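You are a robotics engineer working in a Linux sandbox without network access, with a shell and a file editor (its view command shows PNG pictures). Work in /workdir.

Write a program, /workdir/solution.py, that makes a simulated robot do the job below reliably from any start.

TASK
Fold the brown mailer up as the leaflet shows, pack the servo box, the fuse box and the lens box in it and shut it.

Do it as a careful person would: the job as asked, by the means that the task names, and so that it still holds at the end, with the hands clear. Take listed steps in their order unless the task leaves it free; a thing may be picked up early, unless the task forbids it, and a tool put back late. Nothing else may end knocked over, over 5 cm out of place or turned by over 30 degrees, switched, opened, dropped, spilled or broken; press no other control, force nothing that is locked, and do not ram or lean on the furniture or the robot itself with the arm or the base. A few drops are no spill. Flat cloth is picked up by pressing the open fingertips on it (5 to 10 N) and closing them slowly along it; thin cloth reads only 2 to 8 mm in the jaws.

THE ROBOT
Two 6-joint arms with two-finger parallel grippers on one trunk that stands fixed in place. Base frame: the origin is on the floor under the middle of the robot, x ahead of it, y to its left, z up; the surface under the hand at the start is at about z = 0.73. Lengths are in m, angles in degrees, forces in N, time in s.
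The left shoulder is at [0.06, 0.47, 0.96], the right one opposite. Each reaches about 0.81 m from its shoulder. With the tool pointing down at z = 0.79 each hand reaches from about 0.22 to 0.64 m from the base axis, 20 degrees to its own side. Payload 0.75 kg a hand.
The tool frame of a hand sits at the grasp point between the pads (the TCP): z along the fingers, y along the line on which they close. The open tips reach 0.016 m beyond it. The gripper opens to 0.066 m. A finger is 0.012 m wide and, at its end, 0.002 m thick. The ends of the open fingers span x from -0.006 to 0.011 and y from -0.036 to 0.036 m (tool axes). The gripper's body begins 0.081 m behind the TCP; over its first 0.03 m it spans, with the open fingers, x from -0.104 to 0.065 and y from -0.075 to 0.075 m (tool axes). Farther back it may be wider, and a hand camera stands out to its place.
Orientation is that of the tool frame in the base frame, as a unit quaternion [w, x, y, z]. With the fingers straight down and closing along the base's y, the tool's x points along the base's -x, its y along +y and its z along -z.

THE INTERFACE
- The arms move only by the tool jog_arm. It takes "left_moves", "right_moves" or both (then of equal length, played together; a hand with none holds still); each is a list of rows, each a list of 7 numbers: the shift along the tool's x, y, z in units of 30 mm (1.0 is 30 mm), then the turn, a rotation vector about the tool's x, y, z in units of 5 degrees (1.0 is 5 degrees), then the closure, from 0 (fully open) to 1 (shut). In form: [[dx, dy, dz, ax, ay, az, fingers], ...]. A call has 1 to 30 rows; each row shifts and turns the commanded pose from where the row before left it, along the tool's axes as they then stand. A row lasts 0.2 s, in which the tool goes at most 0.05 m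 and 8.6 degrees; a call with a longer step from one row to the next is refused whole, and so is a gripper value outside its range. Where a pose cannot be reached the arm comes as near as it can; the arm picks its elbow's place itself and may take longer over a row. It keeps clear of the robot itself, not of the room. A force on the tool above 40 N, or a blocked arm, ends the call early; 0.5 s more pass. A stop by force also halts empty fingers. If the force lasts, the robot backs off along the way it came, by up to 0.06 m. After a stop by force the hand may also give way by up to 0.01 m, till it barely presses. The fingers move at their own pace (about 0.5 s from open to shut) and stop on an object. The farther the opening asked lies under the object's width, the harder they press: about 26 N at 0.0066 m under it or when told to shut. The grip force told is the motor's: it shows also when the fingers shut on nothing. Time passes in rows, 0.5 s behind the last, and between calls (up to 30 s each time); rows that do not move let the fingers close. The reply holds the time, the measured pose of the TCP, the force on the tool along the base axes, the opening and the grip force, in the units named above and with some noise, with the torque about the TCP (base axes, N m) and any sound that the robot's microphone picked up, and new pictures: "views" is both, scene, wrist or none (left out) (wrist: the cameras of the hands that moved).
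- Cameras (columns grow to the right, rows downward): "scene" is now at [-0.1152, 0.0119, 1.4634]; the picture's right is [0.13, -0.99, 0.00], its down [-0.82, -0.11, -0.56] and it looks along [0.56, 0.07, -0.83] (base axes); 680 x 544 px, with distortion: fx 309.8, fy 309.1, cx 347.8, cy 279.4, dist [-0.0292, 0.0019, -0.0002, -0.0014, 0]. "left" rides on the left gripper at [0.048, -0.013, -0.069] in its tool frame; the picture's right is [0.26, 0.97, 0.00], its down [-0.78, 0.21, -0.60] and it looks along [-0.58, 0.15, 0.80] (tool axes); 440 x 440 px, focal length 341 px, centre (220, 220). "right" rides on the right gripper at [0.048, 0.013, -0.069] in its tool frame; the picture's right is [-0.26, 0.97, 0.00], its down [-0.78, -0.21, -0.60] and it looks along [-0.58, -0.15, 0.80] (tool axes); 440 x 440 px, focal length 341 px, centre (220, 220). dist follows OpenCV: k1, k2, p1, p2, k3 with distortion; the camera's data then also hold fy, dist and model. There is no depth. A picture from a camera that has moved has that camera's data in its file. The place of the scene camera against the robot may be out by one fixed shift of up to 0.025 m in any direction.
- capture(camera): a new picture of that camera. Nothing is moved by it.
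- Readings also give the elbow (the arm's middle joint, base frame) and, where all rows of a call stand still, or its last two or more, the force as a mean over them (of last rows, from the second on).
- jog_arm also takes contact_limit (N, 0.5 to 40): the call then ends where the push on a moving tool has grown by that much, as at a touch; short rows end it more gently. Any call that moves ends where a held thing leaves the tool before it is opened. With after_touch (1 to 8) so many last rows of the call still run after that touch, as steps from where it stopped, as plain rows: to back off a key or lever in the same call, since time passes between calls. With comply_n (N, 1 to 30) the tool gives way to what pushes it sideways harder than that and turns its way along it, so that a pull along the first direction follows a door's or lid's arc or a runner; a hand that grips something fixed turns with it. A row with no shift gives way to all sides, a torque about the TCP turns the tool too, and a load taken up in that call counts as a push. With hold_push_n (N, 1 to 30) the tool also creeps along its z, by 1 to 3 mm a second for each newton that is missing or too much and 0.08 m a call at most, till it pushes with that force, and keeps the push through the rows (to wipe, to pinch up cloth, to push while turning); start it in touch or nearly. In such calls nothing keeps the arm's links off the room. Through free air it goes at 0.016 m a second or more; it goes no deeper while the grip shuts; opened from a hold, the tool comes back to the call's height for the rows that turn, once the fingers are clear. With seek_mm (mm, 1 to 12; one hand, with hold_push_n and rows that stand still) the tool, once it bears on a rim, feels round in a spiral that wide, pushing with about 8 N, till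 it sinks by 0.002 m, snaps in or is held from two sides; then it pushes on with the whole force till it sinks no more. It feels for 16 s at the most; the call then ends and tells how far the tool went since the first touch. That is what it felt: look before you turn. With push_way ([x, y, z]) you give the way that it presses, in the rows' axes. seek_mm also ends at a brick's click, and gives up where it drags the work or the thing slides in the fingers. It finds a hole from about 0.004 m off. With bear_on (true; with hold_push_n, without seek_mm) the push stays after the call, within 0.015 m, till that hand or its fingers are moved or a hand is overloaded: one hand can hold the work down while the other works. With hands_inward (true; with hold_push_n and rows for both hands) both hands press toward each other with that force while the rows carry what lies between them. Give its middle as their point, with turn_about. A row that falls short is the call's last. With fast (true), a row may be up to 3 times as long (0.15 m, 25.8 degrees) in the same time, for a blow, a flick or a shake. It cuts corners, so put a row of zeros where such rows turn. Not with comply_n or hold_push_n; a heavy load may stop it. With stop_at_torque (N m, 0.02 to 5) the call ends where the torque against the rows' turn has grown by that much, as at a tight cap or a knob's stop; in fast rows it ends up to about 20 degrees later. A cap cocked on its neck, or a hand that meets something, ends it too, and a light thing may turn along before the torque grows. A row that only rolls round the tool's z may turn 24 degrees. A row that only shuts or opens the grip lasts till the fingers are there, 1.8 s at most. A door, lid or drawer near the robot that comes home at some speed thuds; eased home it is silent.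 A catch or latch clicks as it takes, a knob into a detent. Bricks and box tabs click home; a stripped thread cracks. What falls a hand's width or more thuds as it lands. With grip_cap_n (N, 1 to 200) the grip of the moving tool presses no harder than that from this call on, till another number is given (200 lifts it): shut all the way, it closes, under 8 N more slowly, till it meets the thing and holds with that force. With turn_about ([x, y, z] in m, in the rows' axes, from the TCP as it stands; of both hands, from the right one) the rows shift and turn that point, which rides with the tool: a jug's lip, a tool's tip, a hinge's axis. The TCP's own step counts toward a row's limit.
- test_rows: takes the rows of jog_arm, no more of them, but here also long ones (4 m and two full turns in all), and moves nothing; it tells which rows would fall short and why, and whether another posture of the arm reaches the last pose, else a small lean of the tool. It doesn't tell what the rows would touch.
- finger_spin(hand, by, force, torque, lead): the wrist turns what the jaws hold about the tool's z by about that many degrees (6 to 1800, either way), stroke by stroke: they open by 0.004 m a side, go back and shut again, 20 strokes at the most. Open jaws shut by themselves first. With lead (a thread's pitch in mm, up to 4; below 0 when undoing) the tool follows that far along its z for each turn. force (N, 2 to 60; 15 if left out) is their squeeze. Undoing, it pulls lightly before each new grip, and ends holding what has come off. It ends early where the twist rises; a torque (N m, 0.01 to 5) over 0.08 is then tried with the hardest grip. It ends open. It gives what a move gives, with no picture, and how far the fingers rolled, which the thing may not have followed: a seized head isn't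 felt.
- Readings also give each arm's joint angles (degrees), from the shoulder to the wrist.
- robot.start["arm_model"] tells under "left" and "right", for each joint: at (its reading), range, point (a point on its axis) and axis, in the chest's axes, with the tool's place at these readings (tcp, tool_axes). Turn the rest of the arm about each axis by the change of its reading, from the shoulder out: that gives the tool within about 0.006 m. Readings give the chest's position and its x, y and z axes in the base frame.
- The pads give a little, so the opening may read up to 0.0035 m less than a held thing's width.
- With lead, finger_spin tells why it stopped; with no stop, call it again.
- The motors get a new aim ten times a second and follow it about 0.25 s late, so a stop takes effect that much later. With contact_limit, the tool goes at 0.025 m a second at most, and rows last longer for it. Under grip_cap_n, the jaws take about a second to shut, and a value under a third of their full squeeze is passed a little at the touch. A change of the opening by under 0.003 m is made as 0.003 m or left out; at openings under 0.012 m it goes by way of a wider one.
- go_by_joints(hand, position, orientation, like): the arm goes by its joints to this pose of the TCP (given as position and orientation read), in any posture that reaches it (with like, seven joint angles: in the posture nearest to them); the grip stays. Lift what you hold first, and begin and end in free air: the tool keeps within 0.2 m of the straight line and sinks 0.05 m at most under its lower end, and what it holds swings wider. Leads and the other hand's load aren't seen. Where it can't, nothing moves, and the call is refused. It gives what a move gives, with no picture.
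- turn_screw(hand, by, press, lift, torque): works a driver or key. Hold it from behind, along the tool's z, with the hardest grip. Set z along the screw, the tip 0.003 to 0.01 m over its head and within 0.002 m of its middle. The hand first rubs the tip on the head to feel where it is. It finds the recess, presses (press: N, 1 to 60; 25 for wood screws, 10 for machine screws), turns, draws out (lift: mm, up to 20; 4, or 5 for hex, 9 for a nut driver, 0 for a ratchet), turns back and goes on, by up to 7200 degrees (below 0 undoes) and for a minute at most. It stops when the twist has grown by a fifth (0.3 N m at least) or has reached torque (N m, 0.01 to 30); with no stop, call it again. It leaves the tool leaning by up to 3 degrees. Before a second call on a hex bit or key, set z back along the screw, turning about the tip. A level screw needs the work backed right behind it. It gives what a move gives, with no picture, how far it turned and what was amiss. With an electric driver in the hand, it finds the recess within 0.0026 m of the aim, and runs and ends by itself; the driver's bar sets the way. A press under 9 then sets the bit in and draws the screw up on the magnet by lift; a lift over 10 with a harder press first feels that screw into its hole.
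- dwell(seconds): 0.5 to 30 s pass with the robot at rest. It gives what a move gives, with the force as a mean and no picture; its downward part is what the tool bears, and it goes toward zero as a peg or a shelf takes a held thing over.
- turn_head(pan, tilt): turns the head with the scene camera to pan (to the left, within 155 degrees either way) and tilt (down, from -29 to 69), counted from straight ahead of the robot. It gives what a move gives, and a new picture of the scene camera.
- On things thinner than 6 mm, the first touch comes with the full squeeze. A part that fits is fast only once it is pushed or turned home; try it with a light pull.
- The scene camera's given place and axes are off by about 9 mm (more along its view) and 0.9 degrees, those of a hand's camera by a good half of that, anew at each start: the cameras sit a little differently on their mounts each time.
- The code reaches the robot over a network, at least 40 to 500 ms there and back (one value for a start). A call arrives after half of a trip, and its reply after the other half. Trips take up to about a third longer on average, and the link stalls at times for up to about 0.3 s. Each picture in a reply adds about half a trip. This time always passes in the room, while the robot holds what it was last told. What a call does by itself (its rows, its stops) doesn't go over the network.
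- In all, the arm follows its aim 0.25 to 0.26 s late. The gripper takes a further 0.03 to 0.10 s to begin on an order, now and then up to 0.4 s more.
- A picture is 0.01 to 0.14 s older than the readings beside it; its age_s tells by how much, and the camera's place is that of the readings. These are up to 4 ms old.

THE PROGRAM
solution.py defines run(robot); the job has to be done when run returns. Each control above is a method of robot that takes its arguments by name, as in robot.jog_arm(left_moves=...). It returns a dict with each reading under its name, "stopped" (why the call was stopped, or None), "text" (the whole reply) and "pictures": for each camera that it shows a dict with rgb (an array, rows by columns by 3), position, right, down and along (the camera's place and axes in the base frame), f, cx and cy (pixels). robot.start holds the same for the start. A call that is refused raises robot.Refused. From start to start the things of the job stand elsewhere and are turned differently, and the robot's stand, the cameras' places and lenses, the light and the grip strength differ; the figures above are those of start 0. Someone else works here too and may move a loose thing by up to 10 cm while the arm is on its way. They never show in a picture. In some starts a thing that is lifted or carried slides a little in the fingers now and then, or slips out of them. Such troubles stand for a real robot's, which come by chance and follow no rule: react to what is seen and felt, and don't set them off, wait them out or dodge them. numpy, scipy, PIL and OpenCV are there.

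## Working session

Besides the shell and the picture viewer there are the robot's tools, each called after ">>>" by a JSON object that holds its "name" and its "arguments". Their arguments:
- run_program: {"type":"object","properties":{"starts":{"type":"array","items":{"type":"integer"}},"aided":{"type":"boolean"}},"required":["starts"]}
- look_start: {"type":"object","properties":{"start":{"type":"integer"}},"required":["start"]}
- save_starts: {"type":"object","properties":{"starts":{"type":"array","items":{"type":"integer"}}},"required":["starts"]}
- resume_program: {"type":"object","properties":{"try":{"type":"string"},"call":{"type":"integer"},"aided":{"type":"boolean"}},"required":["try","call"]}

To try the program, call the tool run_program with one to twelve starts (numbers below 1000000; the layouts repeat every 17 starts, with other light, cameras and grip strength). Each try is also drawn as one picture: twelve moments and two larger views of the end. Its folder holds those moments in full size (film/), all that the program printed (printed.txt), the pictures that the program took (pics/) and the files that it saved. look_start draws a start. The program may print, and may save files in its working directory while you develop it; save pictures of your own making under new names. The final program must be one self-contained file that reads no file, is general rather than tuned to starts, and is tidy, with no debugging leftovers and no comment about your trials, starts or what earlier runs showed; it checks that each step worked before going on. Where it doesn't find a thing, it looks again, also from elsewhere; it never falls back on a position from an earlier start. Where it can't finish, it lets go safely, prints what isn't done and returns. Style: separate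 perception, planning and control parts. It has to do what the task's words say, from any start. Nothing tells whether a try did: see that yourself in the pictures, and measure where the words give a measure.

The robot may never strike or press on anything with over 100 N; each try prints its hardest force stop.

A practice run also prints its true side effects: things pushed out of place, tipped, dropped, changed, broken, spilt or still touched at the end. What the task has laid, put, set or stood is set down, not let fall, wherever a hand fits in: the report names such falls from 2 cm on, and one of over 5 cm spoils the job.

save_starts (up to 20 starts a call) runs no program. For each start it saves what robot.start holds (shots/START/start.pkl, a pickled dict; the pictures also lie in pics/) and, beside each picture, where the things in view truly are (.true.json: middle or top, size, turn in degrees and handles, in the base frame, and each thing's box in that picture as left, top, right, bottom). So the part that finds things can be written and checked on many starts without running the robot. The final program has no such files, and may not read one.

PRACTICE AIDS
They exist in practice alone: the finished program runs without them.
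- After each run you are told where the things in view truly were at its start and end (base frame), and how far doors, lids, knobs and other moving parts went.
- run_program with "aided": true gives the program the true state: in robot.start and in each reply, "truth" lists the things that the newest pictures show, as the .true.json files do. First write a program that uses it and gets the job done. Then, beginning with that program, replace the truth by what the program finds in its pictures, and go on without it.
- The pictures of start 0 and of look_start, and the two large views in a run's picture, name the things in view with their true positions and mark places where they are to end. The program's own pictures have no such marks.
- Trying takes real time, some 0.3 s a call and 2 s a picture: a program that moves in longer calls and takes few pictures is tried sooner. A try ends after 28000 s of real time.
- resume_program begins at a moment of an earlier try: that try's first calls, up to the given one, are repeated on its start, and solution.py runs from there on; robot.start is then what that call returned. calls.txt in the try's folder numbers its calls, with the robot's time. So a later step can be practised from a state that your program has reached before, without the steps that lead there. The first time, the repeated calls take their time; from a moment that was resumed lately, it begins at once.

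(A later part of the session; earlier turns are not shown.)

```bash
cd /workdir; cat src/f_plan.py src/h_layout.py; cat dev/opt.py dev/lib.py
```

```text
# ----------------------------------------------------------------------------
# Planning
# ----------------------------------------------------------------------------

def attitude(hand, lean, pitch=0, spin=0):
    """Tool axes in the mailer's frame, from fingers down and closing along v.

    The hand leans toward its own side and pitches toward the lid; a spin of 90 degrees
    turns its camera toward its own side.
    """
    s = SIDE[hand]
    return rot(Y, pitch) @ rot(X, -s * lean) @ rot(Z, -s * spin) @ DOWN


def home(hand):
    """Where a hand waits, out of the scene camera's way."""
    return Pose(vec(0.27, SIDE[hand] * 0.40, 0.96), DOWN, 0.0)


def above(pose, back=0.06):
    return shifted(pose, -back * pose.axes[:, 2] + Z * 0.02)


def swung(pose, pivot, axis, degrees):
    rotation = rot(axis, degrees)
    return Pose(pivot + rotation @ (pose.position - pivot), rotation @ pose.axes, pose.grip)


def off_table(pose, height=4 * MM):
    return shifted(pose, Z * max(0, TABLE + height - finger_cloud(pose)[:, 2].min()))


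def between_keys(keys, at):
    """A row between those of a table of key values; `at` counts rows."""
    return [np.interp(at, range(len(keys)), column) for column in np.transpose(keys)]


def finger_cloud(pose, finger=0):
    plus, minus = both_fingers(FINGER_POINTS, FULL_OPENING * (1 - pose.grip))
    return pose.position + {1: plus, -1: minus, 0: np.vstack([plus, minus])}[finger] @ pose.axes.T


def body_cloud(pose):
    return pose.position + BODY_POINTS @ pose.axes.T


def distance_map(outline):
    """Distance (m) from an outline on a millimetre grid, with the grid's corner."""
    corner = outline[:, :2].min(0) - 40 * MM
    cells = (outline[:, 1::-1] - corner[::-1]) / MM
    outside = np.ones(tuple(np.ceil(cells.max(0)[::-1]).astype(int) + 41), np.uint8)
    cv2.fillPoly(outside, [np.round(cells).astype(np.int32)], 0)
    return cv2.distanceTransform(outside, cv2.DIST_L2, 5) * MM, corner


PANEL_DISTANCE = {name: distance_map(panel.outline) for name, panel in PANELS.items()}


def beside_panel(name, flat):
    """How far points in flat coordinates lie beside a panel's outline (40 mm at most)."""
    distance, corner = PANEL_DISTANCE[name]
    cells = np.clip(np.round((flat[:, :2] - corner) / MM).astype(int), 0, np.array(distance.shape) - 1)
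    return distance[cells[:, 0], cells[:, 1]]


def panel_gap(frames, name, points):
    flat = (points - frames[name][1]) @ frames[name][0]
    return np.hypot(beside_panel(name, flat), flat[:, 2] - CARD / 2).min() - CARD / 2


JOINT_RANGE = np.radians([(-170, 170), (-100, 68), (22, 160), (-165, 165), (8, 122), (-170, 170)])
CLEARANCE = 14 * MM
LEAFLET_SLOPE = 0.2


def reachable_joints(hand, pose):
    q = upright_joints(hand, pose.position, pose.axes)
    return q if q is not None and np.all((q > JOINT_RANGE[:, 0]) & (q < JOINT_RANGE[:, 1])) else None


def arm_cloud(hand, joints, grip):
    """Points on the fingers, the hand and the forearm."""
    position, axes, pivots, directions = chain(hand, joints)
    pose = Pose(position, axes, grip)
    ring = 35 * MM * np.array([directions[2], -directions[2], *(s * np.cross(*directions[2:4]) for s in (1, -1))])
    forearm = (np.linspace(pivots[2], pivots[3], 16)[:, None] + ring).reshape(-1, 3)
    return np.vstack([finger_cloud(pose)[::4], body_cloud(pose), forearm])


def box_cloud(box):
    length, width, height = BOX_SIZE[box.name] / MM
    corners = box_corners((-length / 2, -width / 2, 0), (length / 2, width / 2, height))
    return box.place + surface_points(corners, 5 * MM) @ rot(Z, box.yaw).T


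def room_gap(bay, points):
    """How far points stay from the robot's plate, the leaflets and the things in the next bay.

    The bay's clearings are places where a box was seen, so that nothing else stands there.
    """
    x, y, height = (points - Z * TABLE).T

    def corner(beside, over):
        return np.hypot(np.maximum(beside, 0), np.maximum(over, 0)).min()

    to_leaflet, to_line = bay.far + LEAFLET_SLOPE * height - x, bay.left - y
    for place in bay.clearings:
        to_line[np.hypot(x - place[0], y - place[1]) < 0.08] = 0.1
    return min(corner(x - PLATE_FRONT, height + TABLE - PLATE_TOP), to_leaflet.min(),
               corner(to_leaflet - 0.06, to_line + 0.01),
               corner(to_line + 0.035, height - 0.075), corner(to_line + 0.13, height - 0.11))


def panel_outlines(frames):
    return {name: PANELS[name].outline @ rotation.T + shift for name, (rotation, shift) in frames.items()}


class Obstacles:
    """What a hand keeps clear of: the mailer, the bay's bounds, and `others`, points on boxes and the other arm.

    `load` holds points on what the hand carries, in the tool's frame.
    """

    def __init__(self, hand, frames, bay, others, load=()):
        self.hand, self.frames, self.bay = hand, frames, bay
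        self.raised = [name for name, outline in panel_outlines(frames).items() if outline[:, 2].max() > TABLE + 6 * MM]
        self.others, self.load = cKDTree(np.reshape(others, (-1, 3))), np.reshape(load, (-1, 3))

    def gap(self, joints, grip, table=True):
        position, axes = chain(self.hand, joints)[:2]
        points = np.vstack([arm_cloud(self.hand, joints, grip), position + self.load @ axes.T])
        return min(points[:, 2].min() - TABLE - CARD if table else np.inf, room_gap(self.bay, points),
                   self.others.query(points[::2], distance_upper_bound=0.06)[0].min(),
                   *(panel_gap(self.frames, name, points) for name in self.raised))

    def room_at(self, pose, table=True):
        """The gap at a pose; below zero where the arm cannot reach it."""
        joints = reachable_joints(self.hand, pose)
        return -1.0 if joints is None else self.gap(joints, pose.grip, table)


def joint_line(start, end, step=np.radians(6)):
    return np.linspace(start, end, 2 + int(np.abs(end - start).max() / step))[1:]


def waypoints(belief, hand):
    """Places beside, before and over the mailer through which a hand may travel."""
    places = ((-10, 230, 190), (-60, 230, 120), (-50, 130, 130), (-40, 40, 130), (-60, 330, 200), (100, 260, 200),
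              (130, 260, 90))
    return [belief.point(u, SIDE[hand] * v, z) for u, v, z in places] + [home(hand).position]


def plan_route(obstacles, start, goal, places):
    """Poses that lead from one pose to another through free air, by way of some of the given places."""
    hand = obstacles.hand
    ends = [upright_joints(hand, pose.position, pose.axes) for pose in (start, goal)]
    if ends[0] is None or ends[1] is None:
        raise NoWay(f"the {hand} arm cannot reach {np.round(goal.position, 3)}")
    stops = [shifted(pose, Z * lift) for pose in (start, goal) for lift in (0.025, 0.06, 0.12)]
    stops += [shifted(pose, -0.04 * pose.axes[:, 2]) for pose in (start, goal)]
    stops += [Pose(place, axes, goal.grip) for place in places for axes in (start.axes, goal.axes, DOWN)]
    nodes = ends + [q for q in (reachable_joints(hand, stop) for stop in stops) if q is not None]
    grip = min(start.grip, goal.grip)
    gaps = [min(obstacles.gap(q, grip), 1.5 * CLEARANCE) for q in nodes]
    places = [chain(hand, q)[0] for q in nodes]

    def cost(a, b):
        return 0.05 + np.linalg.norm(places[a] - places[b]) + 0.08 * np.abs(nodes[a] - nodes[b]).max()

    def free(a, b):
        line = joint_line(nodes[a], nodes[b], np.radians(2))
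        slack = 0.5 * MM * np.arange(len(line)) - MM
        needed = np.minimum(CLEARANCE, np.minimum(gaps[a] + slack, gaps[b] + slack[::-1]))
        return all(obstacles.gap(q, grip) >= need for q, need in zip(line[:-1], needed))

    queue, done = [(0.0, 0.0, [0])], {k for k in range(2, len(nodes)) if gaps[k] < CLEARANCE}
    while queue:
        _, spent, route = heapq.heappop(queue)
        last = route[-1]
        if last in done or (len(route) > 1 and not free(route[-2], last)):
            continue
        if last == 1:
            return [Pose(*chain(hand, q)[:2], goal.grip)
                    for a, b in zip(route, route[1:]) for q in joint_line(nodes[a], nodes[b])]
        done.add(last)
        for k in set(range(len(nodes))) - done:
            heapq.heappush(queue, (spent + cost(last, k) + cost(k, 1), spent + cost(last, k), route + [k]))
    raise NoWay(f"no free way for the {hand} hand")


CALIBRATION_VIEWS = (  # lean, pitch, spin, the point looked at (u, v), distance
    (15, 20, 0, (120, 30), 0.3), (35, 0, -20, (130, 60), 0.2), (5, 0, 40, (40, 70), 0.26),
    (0, 0, 90, (60, 40), 0.3), (5, -15, 150, (30, 100), 0.24), (0, -20, 100, (140, 90), 0.18))
WORKING_VIEWS = (
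    (25, 0, -90, (60, 60), 0.22), (50, 0, 0, (40, 90), 0.18), (45, 0, 90, (40, 130), 0.17),
    (5, -24, 180, (20, 70), 0.17))


def camera_pose(hand, target, distance, axes):
    """The pose from which a hand's camera looks straight at a target."""
    s = SIDE[hand]
    return Pose(target - axes @ (vec(48, -13 * s, -69) * MM + distance * vec(-0.58, 0.15 * s, 0.80)), axes, 0.0)


def vantage_near(obstacles, target, distance, lean, pitch, spin, room=0.04):
    """A free pose for looking at a target, with an attitude as near as may be to the given one, or None."""
    changes = sorted(itertools.product(range(-20, 50, 10), range(-30, 31, 10)), key=lambda change: np.hypot(*change))
    poses = (camera_pose(obstacles.hand, target, distance, attitude(obstacles.hand, lean + a, pitch + b, spin))
             for a, b in changes)
    return next((pose for pose in poses if obstacles.room_at(pose) > room), None)


def best_vantages(belief, obstacles, view, hinges):
    """Free poses for the camera of `view`, first those that would tell most about some hinges and the mailer's place."""
    hand = view.name
    target = np.mean([belief.point(*PANELS[name].outline.mean(0) / MM, name) for name in hinges], 0)
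    weights = np.zeros(len(belief.x))
    weights[POSE], weights[[FOLD[name] for name in hinges]] = (10, 10, 1), 1
    rated = []
    for *angles, distance in itertools.product((0, 25, 50), (-25, 0, 25), (-90, 0, 90, 170), (0.17, 0.26)):
        pose = camera_pose(hand, target, distance, belief.axes @ attitude(hand, *angles))
        if obstacles.room_at(pose) > 0.03:
            joints = reachable_joints(hand, pose) - belief.x[ZEROS[hand]]
            imagined = view.imagined({**view.joints, hand: joints}, {**view.opening, hand: FULL_OPENING})
            effort = 1 + 0.08 * np.abs(joints - view.joints[hand]).max()
            rated.append((effort * spreads_after(belief, imagined) @ weights, pose))
    return [pose for _, pose in sorted(rated, key=lambda item: item[0])]


def work_places(bay):
    """Where the mailer is to lie (x, y, yaw): while it is flat, and once its back wall is up."""
    y = np.clip(0, bay.right + 0.245, bay.right + 0.31)
    return vec(min(0.28, bay.far - 0.29), y, 0), vec(0.38, y, 0)


def supposed(belief, place, folds=()):
    """The belief with the mailer at another place and, where given, with other folds."""
    other = belief.copy()
    other.x[POSE] = place
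    for name in folds:
        other.x[FOLD[name]] = np.radians(folds[name])
    return other


def lies_at(belief, place, distance, degrees):
    off = belief.x[POSE] - place
    return np.hypot(*off[:2]) < distance and abs(off[2]) < np.radians(degrees)


def tow_holds(belief, hand):
    spots = [(hand + " outer", 0, 135), (hand + " outer", 40, 135), (hand + " outer", 0, 122), (hand + " back ear", 86, 118),
             (hand + " wing", 175, 105), ("lid", 190, 55), ("back", 86, 55), ("floor", 0, 55)]
    return [TowHold(*spot, angles) for spot in spots if all(abs(belief.fold(name)) < 4 for name in lineage(spot[0]))
            for angles in ((32, 0, -90), (25, 0, 0), (15, 15, 90), (25, 25, -90), (15, -15, 90))]


def tow_plan(belief, obstacles_with, place):
    """A hold on the mailer for each hand, and how far toward a place they can tow it."""
    def poses(hand, hold):
        return [above(towing_pose(belief, hand, hold))] + [towing_pose(step, hand, hold) for step in way]

    def fits(hand, hold):
        return all(around[hand].room_at(pose, table=False) > 7 * MM
                   for around, pose in zip(obstacles[:1] + obstacles, poses(hand, hold)))

    def apart(holds):
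        return all(cKDTree(body_cloud(left)).query(body_cloud(right))[0].min() > 0.03
                   for left, right in zip(*map(poses, SIDE, holds)))

    start = belief.x[POSE]
    for share in (1, 0.5, 0.25):
        way = [supposed(belief, start + k * share * (place - start)) for k in (0, 0.25, 0.5, 0.75, 1)]
        obstacles = [obstacles_with(belief=step) for step in way]
        options = [[hold for hold in tow_holds(belief, hand) if fits(hand, hold)] for hand in SIDE]
        for holds in itertools.product(*options):
            if apart(holds):
                return dict(zip(SIDE, holds)), way[-1].x[POSE]
    raise NoWay("the hands cannot reach the mailer to tow it")


FLAT_WORK_ROOM = ((-30, 30, -245, 245), (150, 218, 130, 245))  # rectangles of u and v; v counts toward the lead hand
UPRIGHT_WORK_ROOM = ((-170, 62, -225, 225), (-110, 100, -172, 172), (-25, 65, -260, 260))


def lead_hand(bay):
    """The hand that reaches best over the middle of the work."""
    return "left" if work_places(bay)[0][1] > -0.03 else "right"


def work_room(bay, place, rectangles):
    """The outlines of the room that the hands need on the table round the mailer."""
    scale = vec(1, SIDE[lead_hand(bay)]) * MM
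    return [place[:2] + np.array([(u0, v0), (u1, v0), (u1, v1), (u0, v1)]) * scale for u0, u1, v0, v1 in rectangles]


def swept_room(belief, place):
    """The outlines that the mailer's low panels pass through on the way to a place."""
    return [outline[:, :2] for step in np.linspace(belief.x[POSE], place, 12)
            for outline in panel_outlines(supposed(belief, step).frames()).values()
            if outline[:, 2].min() < TABLE + 0.025]


class Zones:
    """Parts of the table that are to be free of boxes."""

    def __init__(self, outlines):
        self.grid = TableMap(2 * MM, (0, -0.6), (0.8, 1.3))
        free = np.ones(self.grid.places.shape[:2], np.uint8)
        for outline in outlines:
            cv2.fillPoly(free, [self.cells(outline)[:, ::-1].astype(np.int32)], 0)
        self.distance = cv2.distanceTransform(free, cv2.DIST_L2, 5) * self.grid.cell

    def cells(self, points):
        return np.round((points[:, :2] - self.grid.places[0, 0]) / self.grid.cell).astype(int)

    def gap(self, box):
        return self.distance[tuple(self.cells(box_rim(box)).T)].min()


def box_rim(box):
    shares = np.array([(a, b, 0) for a in (-0.5, -0.25, 0, 0.25, 0.5) for b in (-0.5, 0, 0.5)])
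    return box.place + (shares * BOX_SIZE[box.name]) @ rot(Z, box.yaw).T


Grasp = namedtuple("Grasp", "hand quarter tilt")  # with an even quarter turn the jaws span the box's width
GRASPS = list(itertools.starmap(Grasp, itertools.product(SIDE, range(4), (0, 10, 18, 26, -12, -24))))
HOVER = 0.07
SLOTS = {"servo": (6, -32, 0), "fuse": (26, 25, 90), "lens": (-19, 25, 90)}  # u, v, yaw
OPEN_BOX = {"front": 90, "back": 90, **{f"{side} {part}": 90 for side in SIDE
                                        for part in ("front ear", "back ear", "outer", "top", "inner")}}


def grasp_width(box, grasp):
    return BOX_SIZE[box.name][1 - grasp.quarter % 2]


def grasp_pose(box, grasp, play=18):
    """The hand round a box with its jaws `play` millimetres wider than the box."""
    axes = rot(Z, box.yaw + 90 * grasp.quarter) @ DOWN @ rot(Y, grasp.tilt)
    return at_tip(box.place + 7 * MM * Z, axes, grip_for(grasp_width(box, grasp) / MM + play))


def way_in(box, grasp, inside):
    """From where a box is lowered to its place, and to where the hand backs off."""
    pose = grasp_pose(box, grasp, 5)
    return shifted(pose, -0.085 * pose.axes[:, 2] if inside else 0.03 * Z)


def slot(belief, name):
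    u, v, yaw = SLOTS[name]
    return Box(name, belief.point(u, v, CARD / MM), np.degrees(belief.x[2]) + yaw)


def is_packed(belief, box):
    return np.all(np.abs((box_rim(box) - belief.point(4, 0, 0)) @ belief.axes[:, :2]) < vec(48, 74) * MM)


def rated_grasps(box, obstacles, grasps=GRASPS):
    """The grasps that fit round a box where it stands, each with the room that it has."""
    rated = {}
    for grasp in grasps:
        pose = grasp_pose(box, grasp)
        room = min(obstacles[grasp.hand].room_at(shifted(pose, Z * lift), table=False) for lift in (0, 0.03, HOVER))
        if room > 4 * MM:
            rated[grasp] = min(room, (FULL_OPENING - grasp_width(box, grasp)) / 2)
    return rated


def best_transfer(grasps, target, obstacles, inside):
    """Of some rated grasps, the one with the most room for setting the box down at a target: (grasp, target) or None.

    The target may come back turned by half a turn.
    """
    best, most = None, 2 * MM
    for (grasp, room), half_turn in itertools.product(grasps.items(), (0, 180)):
        turned = target._replace(yaw=target.yaw + half_turn)
        for pose in (grasp_pose(turned, grasp, 5), way_in(turned, grasp, inside)):
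            room = min(room, 0.02, obstacles[grasp.hand].room_at(pose, table=False)) if room > most else room
        if room > most:
            best, most = (grasp, turned), room
    return best


def parking_plan(box, grasps, bay, obstacles, zones, later, target, packing_obstacles):
    """A grasp and a place outside some zones for a box, or None.

    Near places are preferred, those outside the zones `later`, and those from which one grasp takes the box to its target.
    """
    packing = [grasp for grasp in GRASPS if best_transfer({grasp: 1}, target, packing_obstacles, True)]
    places = [Box(box.name, vec(x, y, TABLE), yaw) for x in np.arange(bay.far - 0.03, 0.22, -0.0125)
              for y in np.arange(bay.right + 0.032, bay.left - 0.02, 0.0125) for yaw in (0, 90, 45, 135)]
    costed = [(np.linalg.norm(place.place - box.place) + 0.3 * bool(later and later.gap(place) < 6 * MM), place)
              for place in places if within_bay(bay, box_rim(place)) and zones.gap(place) > 6 * MM]
    best, least = None, np.inf
    for cost, place in sorted(costed, key=lambda item: item[0]):
        if cost < min(least, 0.75) and abs(place.place[1] - box.place[1]) < 0.3:
            cost += 0 if rated_grasps(place, packing_obstacles, packing) else 0.2 if later else np.inf
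            transfer = cost < least and best_transfer(grasps, place, obstacles, False)
            if transfer:
                best, least = transfer, cost
    return best


def within_bay(bay, points):
    return np.all((points[:, :2] > (0.2, bay.right + 0.012)) & (points[:, :2] < (bay.far - 0.008, bay.left)))
import sys; sys.path.insert(0,'/workdir/dev')
from lib import *
def qmargin(hand,pose,ys):
    m=1.0
    for y in ys:
        p=pose._replace(position=pose.position+Y*y); q=solve(hand,p)
        if q is None: return -0.05-0.2*(np.linalg.norm(p.position-0.2*p.axes[:,2]-SHOULDER[hand])-0.6)
        q=np.degrees(q); m=min(m,(q[2]-32)/1000,(q[4]-14)/1000,(160-abs(q[3]))/1000,(168-abs(q[5]))/1000,(120-q[4])/1000,(150-q[2])/1000)
    return m
def search(f,lo,hi,n=250,seed=0,top=3):
    rng=np.random.default_rng(seed); lo,hi=np.array(lo,float),np.array(hi,float)
    P=[lo+(hi-lo)*rng.random(len(lo)) for _ in range(n)]; P=sorted([(f(p),tuple(p)) for p in P],reverse=True)[:top]; out=[]
    for s,p in P:
        p=np.array(p)
        for k in range(160):
            c=np.clip(p+(hi-lo)*rng.normal(size=len(lo))*0.12*0.985**k,lo,hi); t=f(c)
            if t>s: s,p=t,c
        out.append((s,p))
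    return out
def anchor(b,states,ys,lo,hi,hand='left',**kw):
    """states: list of (folds, other pose)"""
    pre=[(b.frames(f),None if o is None else cKDTree(np.vstack([body_cloud(o),finger_cloud(o)[::6]]))) for f,o in states]
    names=[[n for n in PANELS if abs(fr[n][0][2,2]-1)>1e-3] for fr,_ in pre]
    def ev(p,detail=False):
        pose=at_tip(b.point(p[0],p[1],3),attitude(hand,*p[2:])); g={'q':qmargin(hand,pose,ys)}
        if g['q']<0 and not detail: return g['q']-0.01
        B=body_cloud(pose); A=np.vstack([B,finger_cloud(pose)[::5]])
        g['table']=B[:,2].min()-TABLE-0.003; g['plate']=np.hypot(np.maximum(B[:,0]-0.18,0),np.maximum(B[:,2]-0.83,0)).min()
        for (fr,tree),ns in zip(pre,names):
            for n in ns: g[n]=min(g.get(n,1),panel_gap(fr,n,A))
            if tree is not None: g['hand']=min(g.get('hand',1),tree.query(A[::2],distance_upper_bound=0.05)[0].min()-0.005)
        if detail: return worst(g,4)
        v=np.array(list(g.values())); return -np.log(np.exp(-np.minimum(v,0.05)/0.003).sum())*0.003
    for s,p in search(ev,lo,hi,**kw): print('  ',np.round(p),ev(p,True))
def check(b,hand,states,ys,touch):
    for f,p in states:
        q=solve(hand,p); print('  ',{k:round(v) for k,v in f.items()},worst(gaps(b,p,f,touch)),'q',round(1000*qmargin(hand,p,ys)),None if q is None else np.degrees(q[2:]).round())
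def swung(pose, pivot, axis, angle):
    R = rot(axis, angle); return Pose(pivot + R @ (pose.position - pivot), R @ pose.axes, pose.grip)
def hinge_axes(out, flip, roll, tilt):
    y = out * flip
    return rot(np.cross(out, Z), roll) @ rot(y, tilt) @ np.array([np.cross(y, -Z), y, -Z]).T
def show(b,hand,states,touch=(),other=None,ys=(-0.05,0.03),tipfree=0.0):
    for f,p in states:
        qs=[solve(hand,shifted(p,Y*y)) for y in ys]
        print('  ',' '.join(f"{''.join(w[0] for w in k.split())}={v:.0f}" for k,v in f.items()),'|',worst(gaps(b,p,f,touch,other,tipfree)),'|',*[None if q is None else np.degrees(q[2:]).round().astype(int) for q in qs])
import glob,pickle,sys,time,json
def load(extra=()):
    ns={}
    for f in sorted(glob.glob('/workdir/src/[a-y]_*.py'))+list(extra): exec(compile(open(f).read(),f,'exec'),ns)
    return ns
globals().update({k:v for k,v in load().items() if not k.startswith('__')})
np.set_printoptions(precision=3,suppress=True,linewidth=200)
def solve(hand,pose,near=None):
    s=SIDE[hand]
    if near is None:
        near=np.radians([-s*55,0,90,0,60,0]); q=inverse_kinematics(hand,pose.position,pose.axes,near)
        if q is None: return None
        if q[4]<0: q=q+[0,0,0,np.pi,0,np.pi]; q[4]*=-1
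        q[3]=wrap(q[3]); q[5]=wrap(q[5]); return q
    return inverse_kinematics(hand,pose.position,pose.axes,near)
def mk(x=0.385,y=0.0,yaw=0,**f):
    b=Belief(); b.x[:3]=x,y,np.radians(yaw)
    for n,a in f.items():
        for m in HINGES:
            if ''.join(w[0] for w in m.split())==n: b.x[FOLD[m]]=np.radians(a)
    return b
def gaps(b,pose,folds=None,touch=(),other=None,tipfree=0.0):
    fr=b.frames(folds); F=finger_cloud(pose); B=body_cloud(pose); tipp=pose.position+pose.axes@TIP
    Fs=F[(tipp-F)@pose.axes[:,2]>=tipfree-1e-9][::3]; out={}
    for n in PANELS:
        out[n]=panel_gap(fr,n,B if n in touch else np.vstack([B,Fs]))
    out['table']=B[:,2].min()-TABLE
    out['plate']=np.hypot(np.maximum(B[:,0]-0.18,0),np.maximum(B[:,2]-0.83,0)).min()
    if other is not None: out['hand']=cKDTree(np.vstack([body_cloud(other),finger_cloud(other)[::8]])).query(np.vstack([B,F[::8]]),distance_upper_bound=0.06)[0].min()
    return out
def worst(g,n=3): return ' '.join(f'{k}={1000*v:.0f}' for k,v in sorted(g.items(),key=lambda kv:kv[1])[:n])
```

```bash
cd /workdir; cat dev/hook.py dev/mk.py dev/fitlib.py dev/relook.py dev/dry.py; cat dev/S dev/L
```

```text
import pickle, base64, zlib, sys, time as _time, traceback
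np.set_printoptions(precision=1, suppress=True, linewidth=200)
LOG = open('log.txt', 'w')
_print = print
def print(*a):
    LOG.write(' '.join(str(x) for x in a) + '\n'); LOG.flush()
def fmt(v, n=0): return ','.join(f'{x:.{n}f}' for x in v)
TRUE_NAME = {'front': 'front wall', 'back': 'back wall', 'lid': 'lid', 'tuck': 'tuck flap'}
for _s in SIDE:
    TRUE_NAME.update({_s + ' front ear': _s + ' front ear', _s + ' back ear': _s + ' back ear', _s + ' wing': _s + ' lid wing',
                      _s + ' outer': _s + ' outer wall', _s + ' top': _s + ' wall top', _s + ' inner': _s + ' inner wall'})
def short(n): return ''.join(w[0] for w in n.split())
class Dev:
    calls = 0; truth = {}; seen = set(); derived = set(); log = []; step = 0; job = None
def absorb(r):
    Dev.seen = set(); Dev.derived = set()
    for t in r.get('truth', []):
        n = t['name'].replace('brown mailer ', ''); Dev.truth[n] = t; Dev.seen.add(n)
    m = Dev.truth.get('brown mailer')
    for w, sign in (('front', -1), ('back', 1)):
        ears = [Dev.truth[f'{s} {w} ear'] for s in SIDE if f'{s} {w} ear' in Dev.seen]
        if m and ears and w + ' wall' not in Dev.seen and Dev.truth.get(w + ' wall', {}).get('now', 0) > 30:
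            a = np.mean([vec(*e['axis']) * np.sign(e['axis'][2]) for e in ears], 0); u = rot(Z, m['yaw'] + 90) @ X
            Dev.truth[w + ' wall'] = dict(Dev.truth[w + ' wall'], now=round(float(np.degrees(np.arctan2(a[2], sign * a @ u))), 1)); Dev.derived.add(w + ' wall')
def true_folds(seen=False): return {n: Dev.truth[t]['now'] for n, t in TRUE_NAME.items() if t in Dev.truth and (not seen or t in Dev.seen | Dev.derived)}
def true_text():
    m = Dev.truth.get('brown mailer')
    if not m: return ''
    return f"M{fmt(1000*vec(*m['centre'][:2]))},{wrap(m['yaw']+90, 360):.0f}" + (f",t{m['tilt']:.0f} " if m['tilt'] > 0.9 else ' ') + ' '.join(f"{short(n)}={a:.0f}" for n, a in true_folds(True).items() if abs(a) > 1.9)
SKIP = {'call', 'play', 'follow', 'move', 'go', 'view', 'act', '<lambda>', 'ensure', 'reach_fold', '<listcomp>', 'run', '<module>', 'logged_look', 'checked_ensure', 'logged_move', 'shift', 'command_by_joints', 'main', 'logged_sight'}
def tag():
    names, f = [], sys._getframe(1)
    while f:
        if f.f_code.co_filename == tag.__code__.co_filename and f.f_code.co_name not in SKIP: names.append(f.f_code.co_name)
        f = f.f_back
    return '/'.join(names[::-1][1:][-3:])
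_call = Rig.call
def call(self, name, **kw):
    r = _call(self, name, **kw); Dev.calls += 1; absorb(r)
    hands = [h for h in SIDE if h + '_moves' in kw]
    Dev.log.append(dict(n=Dev.calls, name=name, reply={k: (v if k != 'pictures' else {c: {a: b for a, b in p.items() if a != 'rgb'} for c, p in v.items()}) for k, v in r.items() if k not in ('truth',)}, truth=dict(Dev.truth), seen=set(Dev.seen), x=self.belief.x.copy(), cov=self.belief.cov.copy() if name == 'capture' else None,
                        arms={h: (self.arms[h].joints.copy(), self.arms[h].slack.copy(), self.arms[h].push.copy()) for h in hands}, tag=tag()))
    extra = [l[:110] for l in r['text'].split('\n') if not l.startswith(('time', 'left_', 'right_', 'chest', 'head pan', 'left joints allow', 'right joints allow')) and 'stops so far' not in l]
    if name == 'capture': Dev.pictures.append((kw['camera'], true_folds(True))); return r
    out = f"#{Dev.calls} {tag()}"
    for h in hands:
        out += f" {h[0]}:{fmt(1000*self.belief.axes.T@(self.tip(h)-self.belief.origin))} e{fmt(1000*self.lag(h))} F{fmt(r[h+'_contact_force'])} w{1000*self.opening(h):.1f}/{r[h+'_finger_force']:.0f}"
    print(out, '|', true_text(), *(['!!'] + extra if extra and name == 'jog_arm' else []))
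    return r
Rig.call = call
Dev.pictures = []
def true_pose(b):
    m = Dev.truth['brown mailer']; src = [vec(0, 0)]; dst = [vec(*m['centre'][:2])]
    piv = {'front': (-56.5, 0), 'back': (56.5, 0), 'left outer': (0, 93), 'right outer': (0, -93)}
    for n, p in piv.items():
        if TRUE_NAME[n] in Dev.seen: src.append(vec(*p) * MM); dst.append(vec(*Dev.truth[TRUE_NAME[n]]['pivot'][:2]))
    src, dst = np.array(src), np.array(dst); a, c = src - src.mean(0), dst - dst.mean(0); y0 = np.radians(m['yaw'] + 90)
    yaw = np.arctan2((a[:, 0] * c[:, 1] - a[:, 1] * c[:, 0]).sum() + 0.004 * np.sin(y0), (a * c).sum() + 0.004 * np.cos(y0))
    return vec(*(dst.mean(0) - turn(Z, yaw)[:2, :2] @ src.mean(0)), yaw)
_look = Skills.look
def logged_look(self, *hands, **kw):
    Dev.pictures = []; t = _time.process_time(); o = _look(self, *hands, **kw); b = self.belief
    seen = {}
    for _, folds in Dev.pictures: seen.update(folds)
    text = ''
    if 'brown mailer' in Dev.truth:
        d = b.x[POSE] - true_pose(b); text = f"dP{fmt(1000*d[:2],1)},{np.degrees(wrap(d[2])):.1f} "
    for n in HINGES:
        true = seen.get(n); s = np.degrees(b.spread(FOLD[n]))
        if true is not None and abs(b.fold(n) - true) > 2.5: text += f"{short(n)}={b.fold(n):.0f}~{s:.0f}({true:.0f})! "
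        elif s > 3: text += f"{short(n)}={b.fold(n):.0f}~{s:.0f} "
    print(f"#{Dev.calls} LOOK {tag()} {','.join(hands)} {_time.process_time()-t:.1f}s {text}" + (f"unseen {set(('scene',)+hands)-o.seen} " if len(o.seen) <= len(hands) else '') + (f"missed {[short(m) for m in o.missed]}" if o.missed else ''))
    return o
Skills.look = logged_look
_sight = Boxes.sight_box
def logged_sight(self, hand, name, near):
    ok = _sight(self, hand, name, near); t = next((t for n, t in Dev.truth.items() if n.startswith(name)), None); text = ''
    if ok: box = self.boxes[name]; text = f"{fmt(1000*box.place[:2])},{box.yaw:.0f}"
    if t: text += f" true {fmt(1000*vec(*t['centre']))},{t['yaw']:.0f}" + (f" tilt {t['tilt']:.0f}" if t.get('tilt', 0) > 1 else '')
    print(f"#{Dev.calls} SIGHT {tag()} {hand} {name} {ok} {text}")
    return ok
Boxes.sight_box = logged_sight
def checkpoint(job, name):
    rig = job.rig
    arms = {h: dict(a.__dict__, goal=tuple(a.goal), command=tuple(a.command)) for h, a in rig.arms.items()}
    views = {c: dict(v.__dict__, rgb=v.rgb.shape, smooth=None) for c, v in job.last_views.items()}
    extra = {k: v for k, v in job.__dict__.items() if k not in ('rig', 'belief', 'bay', 'boxes', 'last_views')}
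    pickle.dump(dict(calls=Dev.calls, step=Dev.step, truth=Dev.truth, belief=rig.belief.__dict__, arms=arms, clicks=rig.clicks, views=views, extra=extra,
                     bay=job.bay and tuple(job.bay), boxes={n: tuple(b) for n, b in job.boxes.items()}), open(f'state_{Dev.calls}.pkl', 'wb'))
    print(f"== {Dev.calls} t={rig.reply['time']:.0f} {name}", true_text())
class Abort(Exception): pass
Dev.tries = {}; Dev.first = 0; BUDGET = 750; RETRIES = 2
_ensure = Skills.ensure
def checked_ensure(self, aim, done, act, *a, **kw):
    def main():
        Dev.tries[aim] = Dev.tries.get(aim, 0) + 1
        checkpoint(self, aim)
        if Dev.calls - Dev.first > BUDGET or (Dev.tries[aim] > RETRIES and not aim.startswith(('move', 'tow', 'fold the back part', 'pack'))): raise Abort(aim)
        act()
    return _ensure(self, aim, done, main, *a, **kw)
Skills.ensure = checked_ensure
def begin(robot):
    job = Job(robot); rig = job.rig
    if STATE:
        s = pickle.loads(zlib.decompress(base64.b64decode(STATE)))
        Dev.calls, Dev.truth, Dev.step, rig.clicks = s['calls'], s['truth'], s['step'], s['clicks']; rig.belief.__dict__.update(s['belief']); job.__dict__.update(s['extra'])
        for h, a in s['arms'].items(): rig.arms[h].__dict__.update(a, goal=Pose(*a['goal']), command=Pose(*a['command']))
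        job.bay = s['bay'] and Bay(*s['bay']); job.boxes = {n: Box(*b) for n, b in s['boxes'].items()}
        for c, v in s['views'].items():
            job.last_views[c] = View.__new__(View); job.last_views[c].__dict__.update(v, rgb=np.zeros(v['rgb'], np.uint8))
    absorb(robot.start); Dev.first = Dev.calls
    return job
def run(robot):
    job = Dev.job = begin(robot); steps = job.steps(); result = 'DONE'
    try:
        for Dev.step in range(Dev.step, min(UPTO, len(steps))):
            checkpoint(job, 'STEP ' + steps[Dev.step][0]); steps[Dev.step][1]()
        Dev.step += 1; checkpoint(job, 'END')
        if UPTO >= len(steps): job.let_go()
    except (Failure, Abort) as failure:
        result = f'STOPPED in {steps[min(Dev.step, len(steps) - 1)][0]}: {failure}'
    except Exception:
        print(traceback.format_exc()); result = 'CRASH'
    print('RESULT', result, f"t={job.rig.reply['time']:.0f} cpu={_time.process_time():.0f}", true_text()); _print(result)
    pickle.dump(Dev.log, open('log.pkl', 'wb'))
_move = Rig.move
def logged_move(self, paths, *a, **kw):
    if self.belief.spread(POSE)[0] < 0.02 and NEAR:
        fr = self.belief.frames(); up = [n for n in PANELS if fr[n][0][2, 2] < 0.95]; low = {}
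        fine = subdivide({h: [self.goal(h)] + list(p) for h, p in paths.items()}, 0.02, 10)
        for h, path in fine.items():
            o = OTHER[h]; tree = cKDTree(body_cloud(fine[o][-1] if o in fine else self.goal(o)))
            for p in path:
                B = body_cloud(p); g = {short(n): panel_gap(fr, n, B) for n in up}
                g['table'] = B[:, 2].min() - TABLE; g['hand'] = tree.query(B[::3], distance_upper_bound=0.03)[0].min()
                g['plate'] = np.hypot(np.maximum(B[:, 0] - 0.18, 0), np.maximum(B[:, 2] - 0.83, 0)).min()
                for k, v in g.items(): low[h[0] + ':' + k] = min(low.get(h[0] + ':' + k, 1), v)
        bad = [f'{k}={1000*v:.0f}' for k, v in low.items() if v < 0.004]
        if bad: print('   near', *bad)
    return _move(self, paths, *a, **kw)
Rig.move = logged_move
NEAR = True
#!/usr/bin/env python3
"""mk.py [UPTO [run call]] | final: src (+ hook) -> solution.py"""
import sys,glob,zlib,base64,pickle,py_compile
src=''.join(open(f).read() for f in sorted(glob.glob('/workdir/src/[a-y]_*.py')))
if sys.argv[1:2]==['final']:
    open('/workdir/solution.py','w').write(src); py_compile.compile('/workdir/solution.py',doraise=True); sys.exit()
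state=''; upto=int(sys.argv[1]) if len(sys.argv)>1 else 99
if len(sys.argv)>2:
    d=sorted(glob.glob('/workdir/runs/'+sys.argv[2]+'*'))[0]; raw=open(f'{d}/state_{sys.argv[3]}.pkl','rb').read(); state=base64.b64encode(zlib.compress(raw)).decode()
    print('resume',d.split('/')[-1],'call',pickle.loads(raw)['calls'])
open('/workdir/solution.py','w').write(src+f'\nSTATE="{state}"\nUPTO={upto}\n'+open('/workdir/dev/hook.py').read())
py_compile.compile('/workdir/solution.py',doraise=True)
import sys; sys.path.insert(0,'/workdir/dev')
from lib import *
TRUE_NAME = {'front': 'front wall', 'back': 'back wall', 'lid': 'lid', 'tuck': 'tuck flap'}
for _s in SIDE:
    TRUE_NAME.update({_s + ' front ear': _s + ' front ear', _s + ' back ear': _s + ' back ear', _s + ' wing': _s + ' lid wing',
                      _s + ' outer': _s + ' outer wall', _s + ' top': _s + ' wall top', _s + ' inner': _s + ' inner wall'})
def short(n): return ''.join(w[0] for w in n.split())
def captures(r):
    d=sorted(glob.glob(f'/workdir/runs/{r}*'))[0]; E=[e for e in pickle.load(open(d+'/log.pkl','rb')) if e['name'] in('capture','turn_head')]
    files=sorted((f for f in glob.glob(d+'/pics/*.png') if not f.split('/')[-1].startswith('000_')),key=lambda f:int(f.split('/')[-1].split('_')[0]))
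    files=files[-len(E)-(r[:3]=='078'):]
    for e,f in zip(E,files): e['file']=f; assert f.endswith(list(e['reply']['pictures'])[0]+'.png'),(f,e['n'])
    return {e['n']:e for e in E}
def view_of(e):
    c=list(e['reply']['pictures'])[0]; e['reply']['pictures'][c]['rgb']=cv2.imread(e['file'])[:,:,::-1]; return View(c,e['reply'])
def belief_of(e):
    b=Belief(); b.x=e['x'].copy(); b.cov=e['cov'].copy()
    if b.spread(FOOT['left'])[0]<1e-4: b.jitter=1.6*b.jitter
    return b
def true_belief(e):
    b=Belief(); b.x=e['x'].copy(); b.cov=e['cov'].copy(); T=e['truth']
    for n,t in TRUE_NAME.items():
        if t in T: b.reset(FOLD[n],np.radians(T[t]['now']),1e-4)
    m=T['brown mailer']; b.reset(POSE,vec(*m['centre'][:2],np.radians(m['yaw']+90)),1e-4); return b
def overlay(b,v,scale=1.5,crop=None):
    e=visible_edges(b,v); im=cv2.resize(v.rgb,None,fx=scale,fy=scale,interpolation=cv2.INTER_CUBIC)
    m=cv2.resize(robot_mask(b,v),None,fx=scale,fy=scale)>0; im[m]=im[m]*0.7+vec(0,0,40)
    for p,o in zip(e.pixels,e.outline):
        a,c=((p[[0,-1]]+0.5)*scale-0.5)*16
        cv2.line(im,tuple(a.astype(int)),tuple(c.astype(int)),(255,0,0) if o else (0,255,0),1,cv2.LINE_AA,4)
    if v.name=='scene':
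        c=(b.camera(v).project(b.point(30,0,60))*scale).astype(int); h=330; im=np.pad(im,((h,h),(h,h),(0,0)))[c[1]:c[1]+2*h,c[0]:c[0]+2*h]
    return im
def save(ims,cols=3,path='/tmp/m.png'):
    ims=list(ims)+[np.zeros_like(ims[0])]*(-len(ims)%cols)
    cv2.imwrite(path,np.vstack([np.hstack(ims[i:i+cols]) for i in range(0,len(ims),cols)])[:,:,::-1])
def true_pose(T):
    m=T['brown mailer']; src=[vec(0,0)]; dst=[vec(*m['centre'][:2])]
    piv={'front wall':(-56.5,0),'back wall':(56.5,0),'left outer wall':(0,93),'right outer wall':(0,-93)}
    if abs(T.get('back wall',{}).get('now',0))<1: piv.update({'left inner wall':(0,159),'right inner wall':(0,-159),'left wall top':(0,152.3),'right wall top':(0,-152.3),'lid':(115.8,0),'tuck flap':(225.5,0)})
    for n,p in piv.items():
        if n in T: src.append(vec(*p)*MM); dst.append(vec(*T[n]['pivot'][:2]))
    src,dst=np.array(src),np.array(dst); a,c=src-src.mean(0),dst-dst.mean(0); y0=np.radians(m['yaw']+90)
    yaw=np.arctan2((a[:,0]*c[:,1]-a[:,1]*c[:,0]).sum()+0.004*np.sin(y0),(a*c).sum()+0.004*np.cos(y0))
    return vec(*(dst.mean(0)-turn(Z,yaw)[:2,:2]@src.mean(0)),yaw)
class Still:
    Refused=Exception
    def __init__(s,reply): s.start=reply
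def job_at(run,n):
    """A Job with the belief and readings of call n, and the bay and boxes of the checkpoint before."""
    d=sorted(glob.glob(f'/workdir/runs/{run}*'))[0]; L=pickle.load(open(d+'/log.pkl','rb')); e=next(e for e in L if e['n']==n)
    k=max(k for k in (int(f.split('_')[-1][:-4]) for f in glob.glob(d+'/state_*.pkl')) if k<=n); s=pickle.load(open(f'{d}/state_{k}.pkl','rb'))
    j=Job(Still(e['reply'])); j.belief.__dict__.update(s['belief']); j.belief.x=e['x'].copy()
    c=next((c for c in L if c['n']>=n and c['cov'] is not None),None)
    if c: j.belief.cov=c['cov'].copy(); j.belief.x=c['x'].copy()
    j.bay=Bay(*s['bay']); j.boxes={k:Box(*b) for k,b in s['boxes'].items()}
    for c,v in s['views'].items(): j.last_views[c]=View.__new__(View); j.last_views[c].__dict__.update(v,rgb=np.zeros(v['rgb'],np.uint8))
    for h in SIDE: j.rig.resync(h,1-j.rig.opening(h)/FULL_OPENING)
    return j
"""relook.py run n...: redo the LOOK that ended at call n"""
import sys,os; sys.path.insert(0,'/workdir/dev')
from fitlib import *
def group(C,n):
    g=[n]
    while 'scene' not in C[g[0]]['reply']['pictures']: g.insert(0,g[0]-1)
    return [C[k] for k in g]
def report(b,E):
    T={}
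    for e in E: T.update({n:e['truth'][t]['now'] for n,t in TRUE_NAME.items() if t in e['seen']})
    d=b.x[POSE]-true_pose(E[-1]['truth'])
    return f"dP{1000*d[0]:.1f},{1000*d[1]:.1f},{np.degrees(d[2]):.1f} "+' '.join(f"{short(n)}={b.fold(n):.0f}~{np.degrees(b.spread(FOLD[n])):.0f}({T.get(n,np.nan):.0f})" for n in HINGES if abs(b.fold(n)-T.get(n,b.fold(n)))>2.5 or b.spread(FOLD[n])>0.06)
if __name__=='__main__':
    C=captures(sys.argv[1]); ims=[]
    for n in map(int,sys.argv[2:]):
        E=group(C,n); b=belief_of(E[0]); V=[view_of(e) for e in E]; t=time.time(); o=updated(b,V,eval(os.environ.get("FORMER","{}")))
        print(n,f'{time.time()-t:.1f}s score {o.score:.0f}',o.seen,[short(m) for m in o.missed],report(o.belief,E))
        ims+=[cv2.resize(overlay(o.belief,v),(660,660)) for v in V]
    save(ims[:6],3 if len(ims)!=4 else 2)
"""Kinematic dry run: no pictures, folds as expected."""
import sys; sys.path.insert(0,'/workdir/dev')
from lib import *
import lib
NS=Job.__init__.__globals__
BAYS={}; QUICK='-q' in sys.argv; sys.argv=[a for a in sys.argv if a!='-q']
class Refused(Exception): pass
class Fake:
    Refused=Refused
    def __init__(s,start):
        s.start=pickle.load(open(f'/workdir/shots/{start}/start.pkl','rb')); s.n=0; s.t=0
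        s.cmd={h:Pose(*read_pose(s.start,h),0.0) for h in SIDE}; s.q={h:read_joints(s.start,h) for h in SIDE}; s.width={h:None for h in SIDE}
    def reply(s):
        s.n+=1; r=dict(stopped=None,text='')
        for h in SIDE:
            q=s.q[h]; tool,axes,piv,d=chain(h,q); sag=SAG_PER_METRE*(d*np.cross(tool-0.12*axes[:,2]-piv,-Z)).sum(1); q=q+sag
            p,a=chain(h,q)[:2]; x,y,z,w=Rotation.from_matrix(a).as_quat(); k=-SIDE[h]; j=np.degrees(q)
            r.update({h+'_wrist_torque':np.zeros(3),h+'_position':p,h+'_orientation':(w,x,y,z),h+'_joint angles':[k*j[0],j[1],0,j[2],k*j[3],j[4],k*j[5]],h+'_gripper_width':FULL_OPENING*(1-s.cmd[h].grip),h+'_contact_force':np.zeros(3)})
        return r
    def jog_arm(s,**kw):
        for h in SIDE:
            for row in kw.get(h+'_moves',[]):
                c=s.cmd[h]; s.cmd[h]=Pose(c.position+c.axes@vec(*row[:3])*0.03,c.axes@from_rotvec(np.radians(vec(*row[3:6])*5)),row[6]); s.t+=0.2
                q=inverse_kinematics(h,*s.cmd[h][:2],s.q[h])
                if q is None: raise Failure('OUT OF REACH')
                if np.abs(q-s.q[h]).max()>np.radians(25) or np.any(np.abs(q)>np.radians([175,105,165,178,128,178])): print('   joints',h,where(),np.degrees(q).round(),np.degrees(np.abs(q-s.q[h]).max()).round())
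                s.q[h]=q
        s.t+=0.7; return s.reply()
    def go_by_joints(s,hand,position,orientation,**kw):
        w,x,y,z=orientation; s.cmd[hand]=Pose(vec(*position),Rotation.from_quat([x,y,z,w]).as_matrix(),s.cmd[hand].grip); s.q[hand]=upright_joints(hand,*s.cmd[hand][:2]); return s.reply()
    def dwell(s,seconds): s.t+=seconds; return s.reply()
def where():
    f=sys._getframe(); out=[]
    while f:
        if isinstance(f.f_locals.get('self'),Job) and f.f_code.co_name not in('ensure','reach_fold','<lambda>','act'): out.append(f.f_code.co_name)
        f=f.f_back
    return '/'.join(out[::-1][-3:])
class Dry(Job):
    def setup(s,start,bay,rng=None):
        T={t['name']:t for t in json.load(open(f'/workdir/shots/{start}/pics/000_scene.true.json'))['things']}
        m=T['brown mailer']; s.belief.reset(POSE,vec(*m['centre'][:2],np.radians(m['yaw']+90)),1e-3); s.bay=bay
        s.belief.reset(CALIBRATION,0,1e-4)
        s.true={n:Box(n,vec(*T[n+' box']['centre'][:2],TABLE),T[n+' box']['yaw']) for n in BOX_SIZE}
        for c in ('scene','left','right'): s.last_views[c]=View(c,s.rig.reply)
        for h in SIDE: s.rig.jump(h,home(h))
        s.log=[]
    def get_bearings(s): s.calibrate(CALIBRATION_VIEWS)
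    def look(s,*h,slip=0):
        for k in FOLD.values(): s.belief.reset(k,s.belief.x[k],0.01 if s.belief.x[k] else 1e-4)
        s.belief.reset(POSE,s.belief.x[POSE],1e-3)
    def find_box(s,name):
        if not s.inspect(name,s.true[name].place): raise Failure('cannot inspect '+name)
    def sight_box(s,hand,name,near): s.boxes[name]=s.true[name]; return True
    def check_boxes(s,names): [s.box(n) for n in names]
    def measure(s,hand,hinges,slip=0):
        if QUICK: s.look()
        else: super().measure(hand,hinges)
    def holds(s,h,w): return True
    def transfer(s,name,grasp,target,inside=False):
        print(f'   {"pack" if inside else "PARK"} {name} {tuple(grasp)} {s.boxes[name].place[:2].round(3)} -> {target.place[:2].round(3)} {target.yaw%180:.0f}')
        old=s.pick; 
        def pick(n,g):
            ok=old(n,g); s.true[name]=target; return ok
        s.pick=pick
        try: super().transfer(name,grasp,target,inside)
        finally: del s.pick
def main(start,upto=99):
    r=Fake(start); j=Dry(r); j.setup(start,Bay(*BAYS[start],[])); t=time.time(); print('start',start,np.round(j.bay[:3],3),j.lead)
    for name,step in j.steps()[:upto]:
        try: step()
        except Failure as f: print('  FAILED',name,f); break
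    print(f'  calls {r.n} sim {r.t:.0f}s cpu {time.time()-t:.0f}s')
if __name__=='__main__':
    BAYS.update(pickle.load(open('/workdir/dev/bays.pkl','rb')))
    upto=int(sys.argv[1])
    for s in sys.argv[2:]: main(int(s),upto)
#!/bin/bash
# S run...: summary of runs
for r in "$@"; do d=$(ls -d /workdir/runs/$r* | head -1); echo "--- $(basename $d)"; grep -E '^(==|While|RESULT|Traceback|[A-Za-z]*Error)' $d/log.txt | cut -c1-${W:-170}; done
#!/bin/bash
# L run [from [to [width]]]: log of a run
d=$(ls -d /workdir/runs/$1* | head -1)
awk -v a=${2:-0} -v b=${3:-99999} '/^#/{n=substr($1,2)+0} n>=a && n<=b' $d/log.txt | cut -c1-${4:-200}
```

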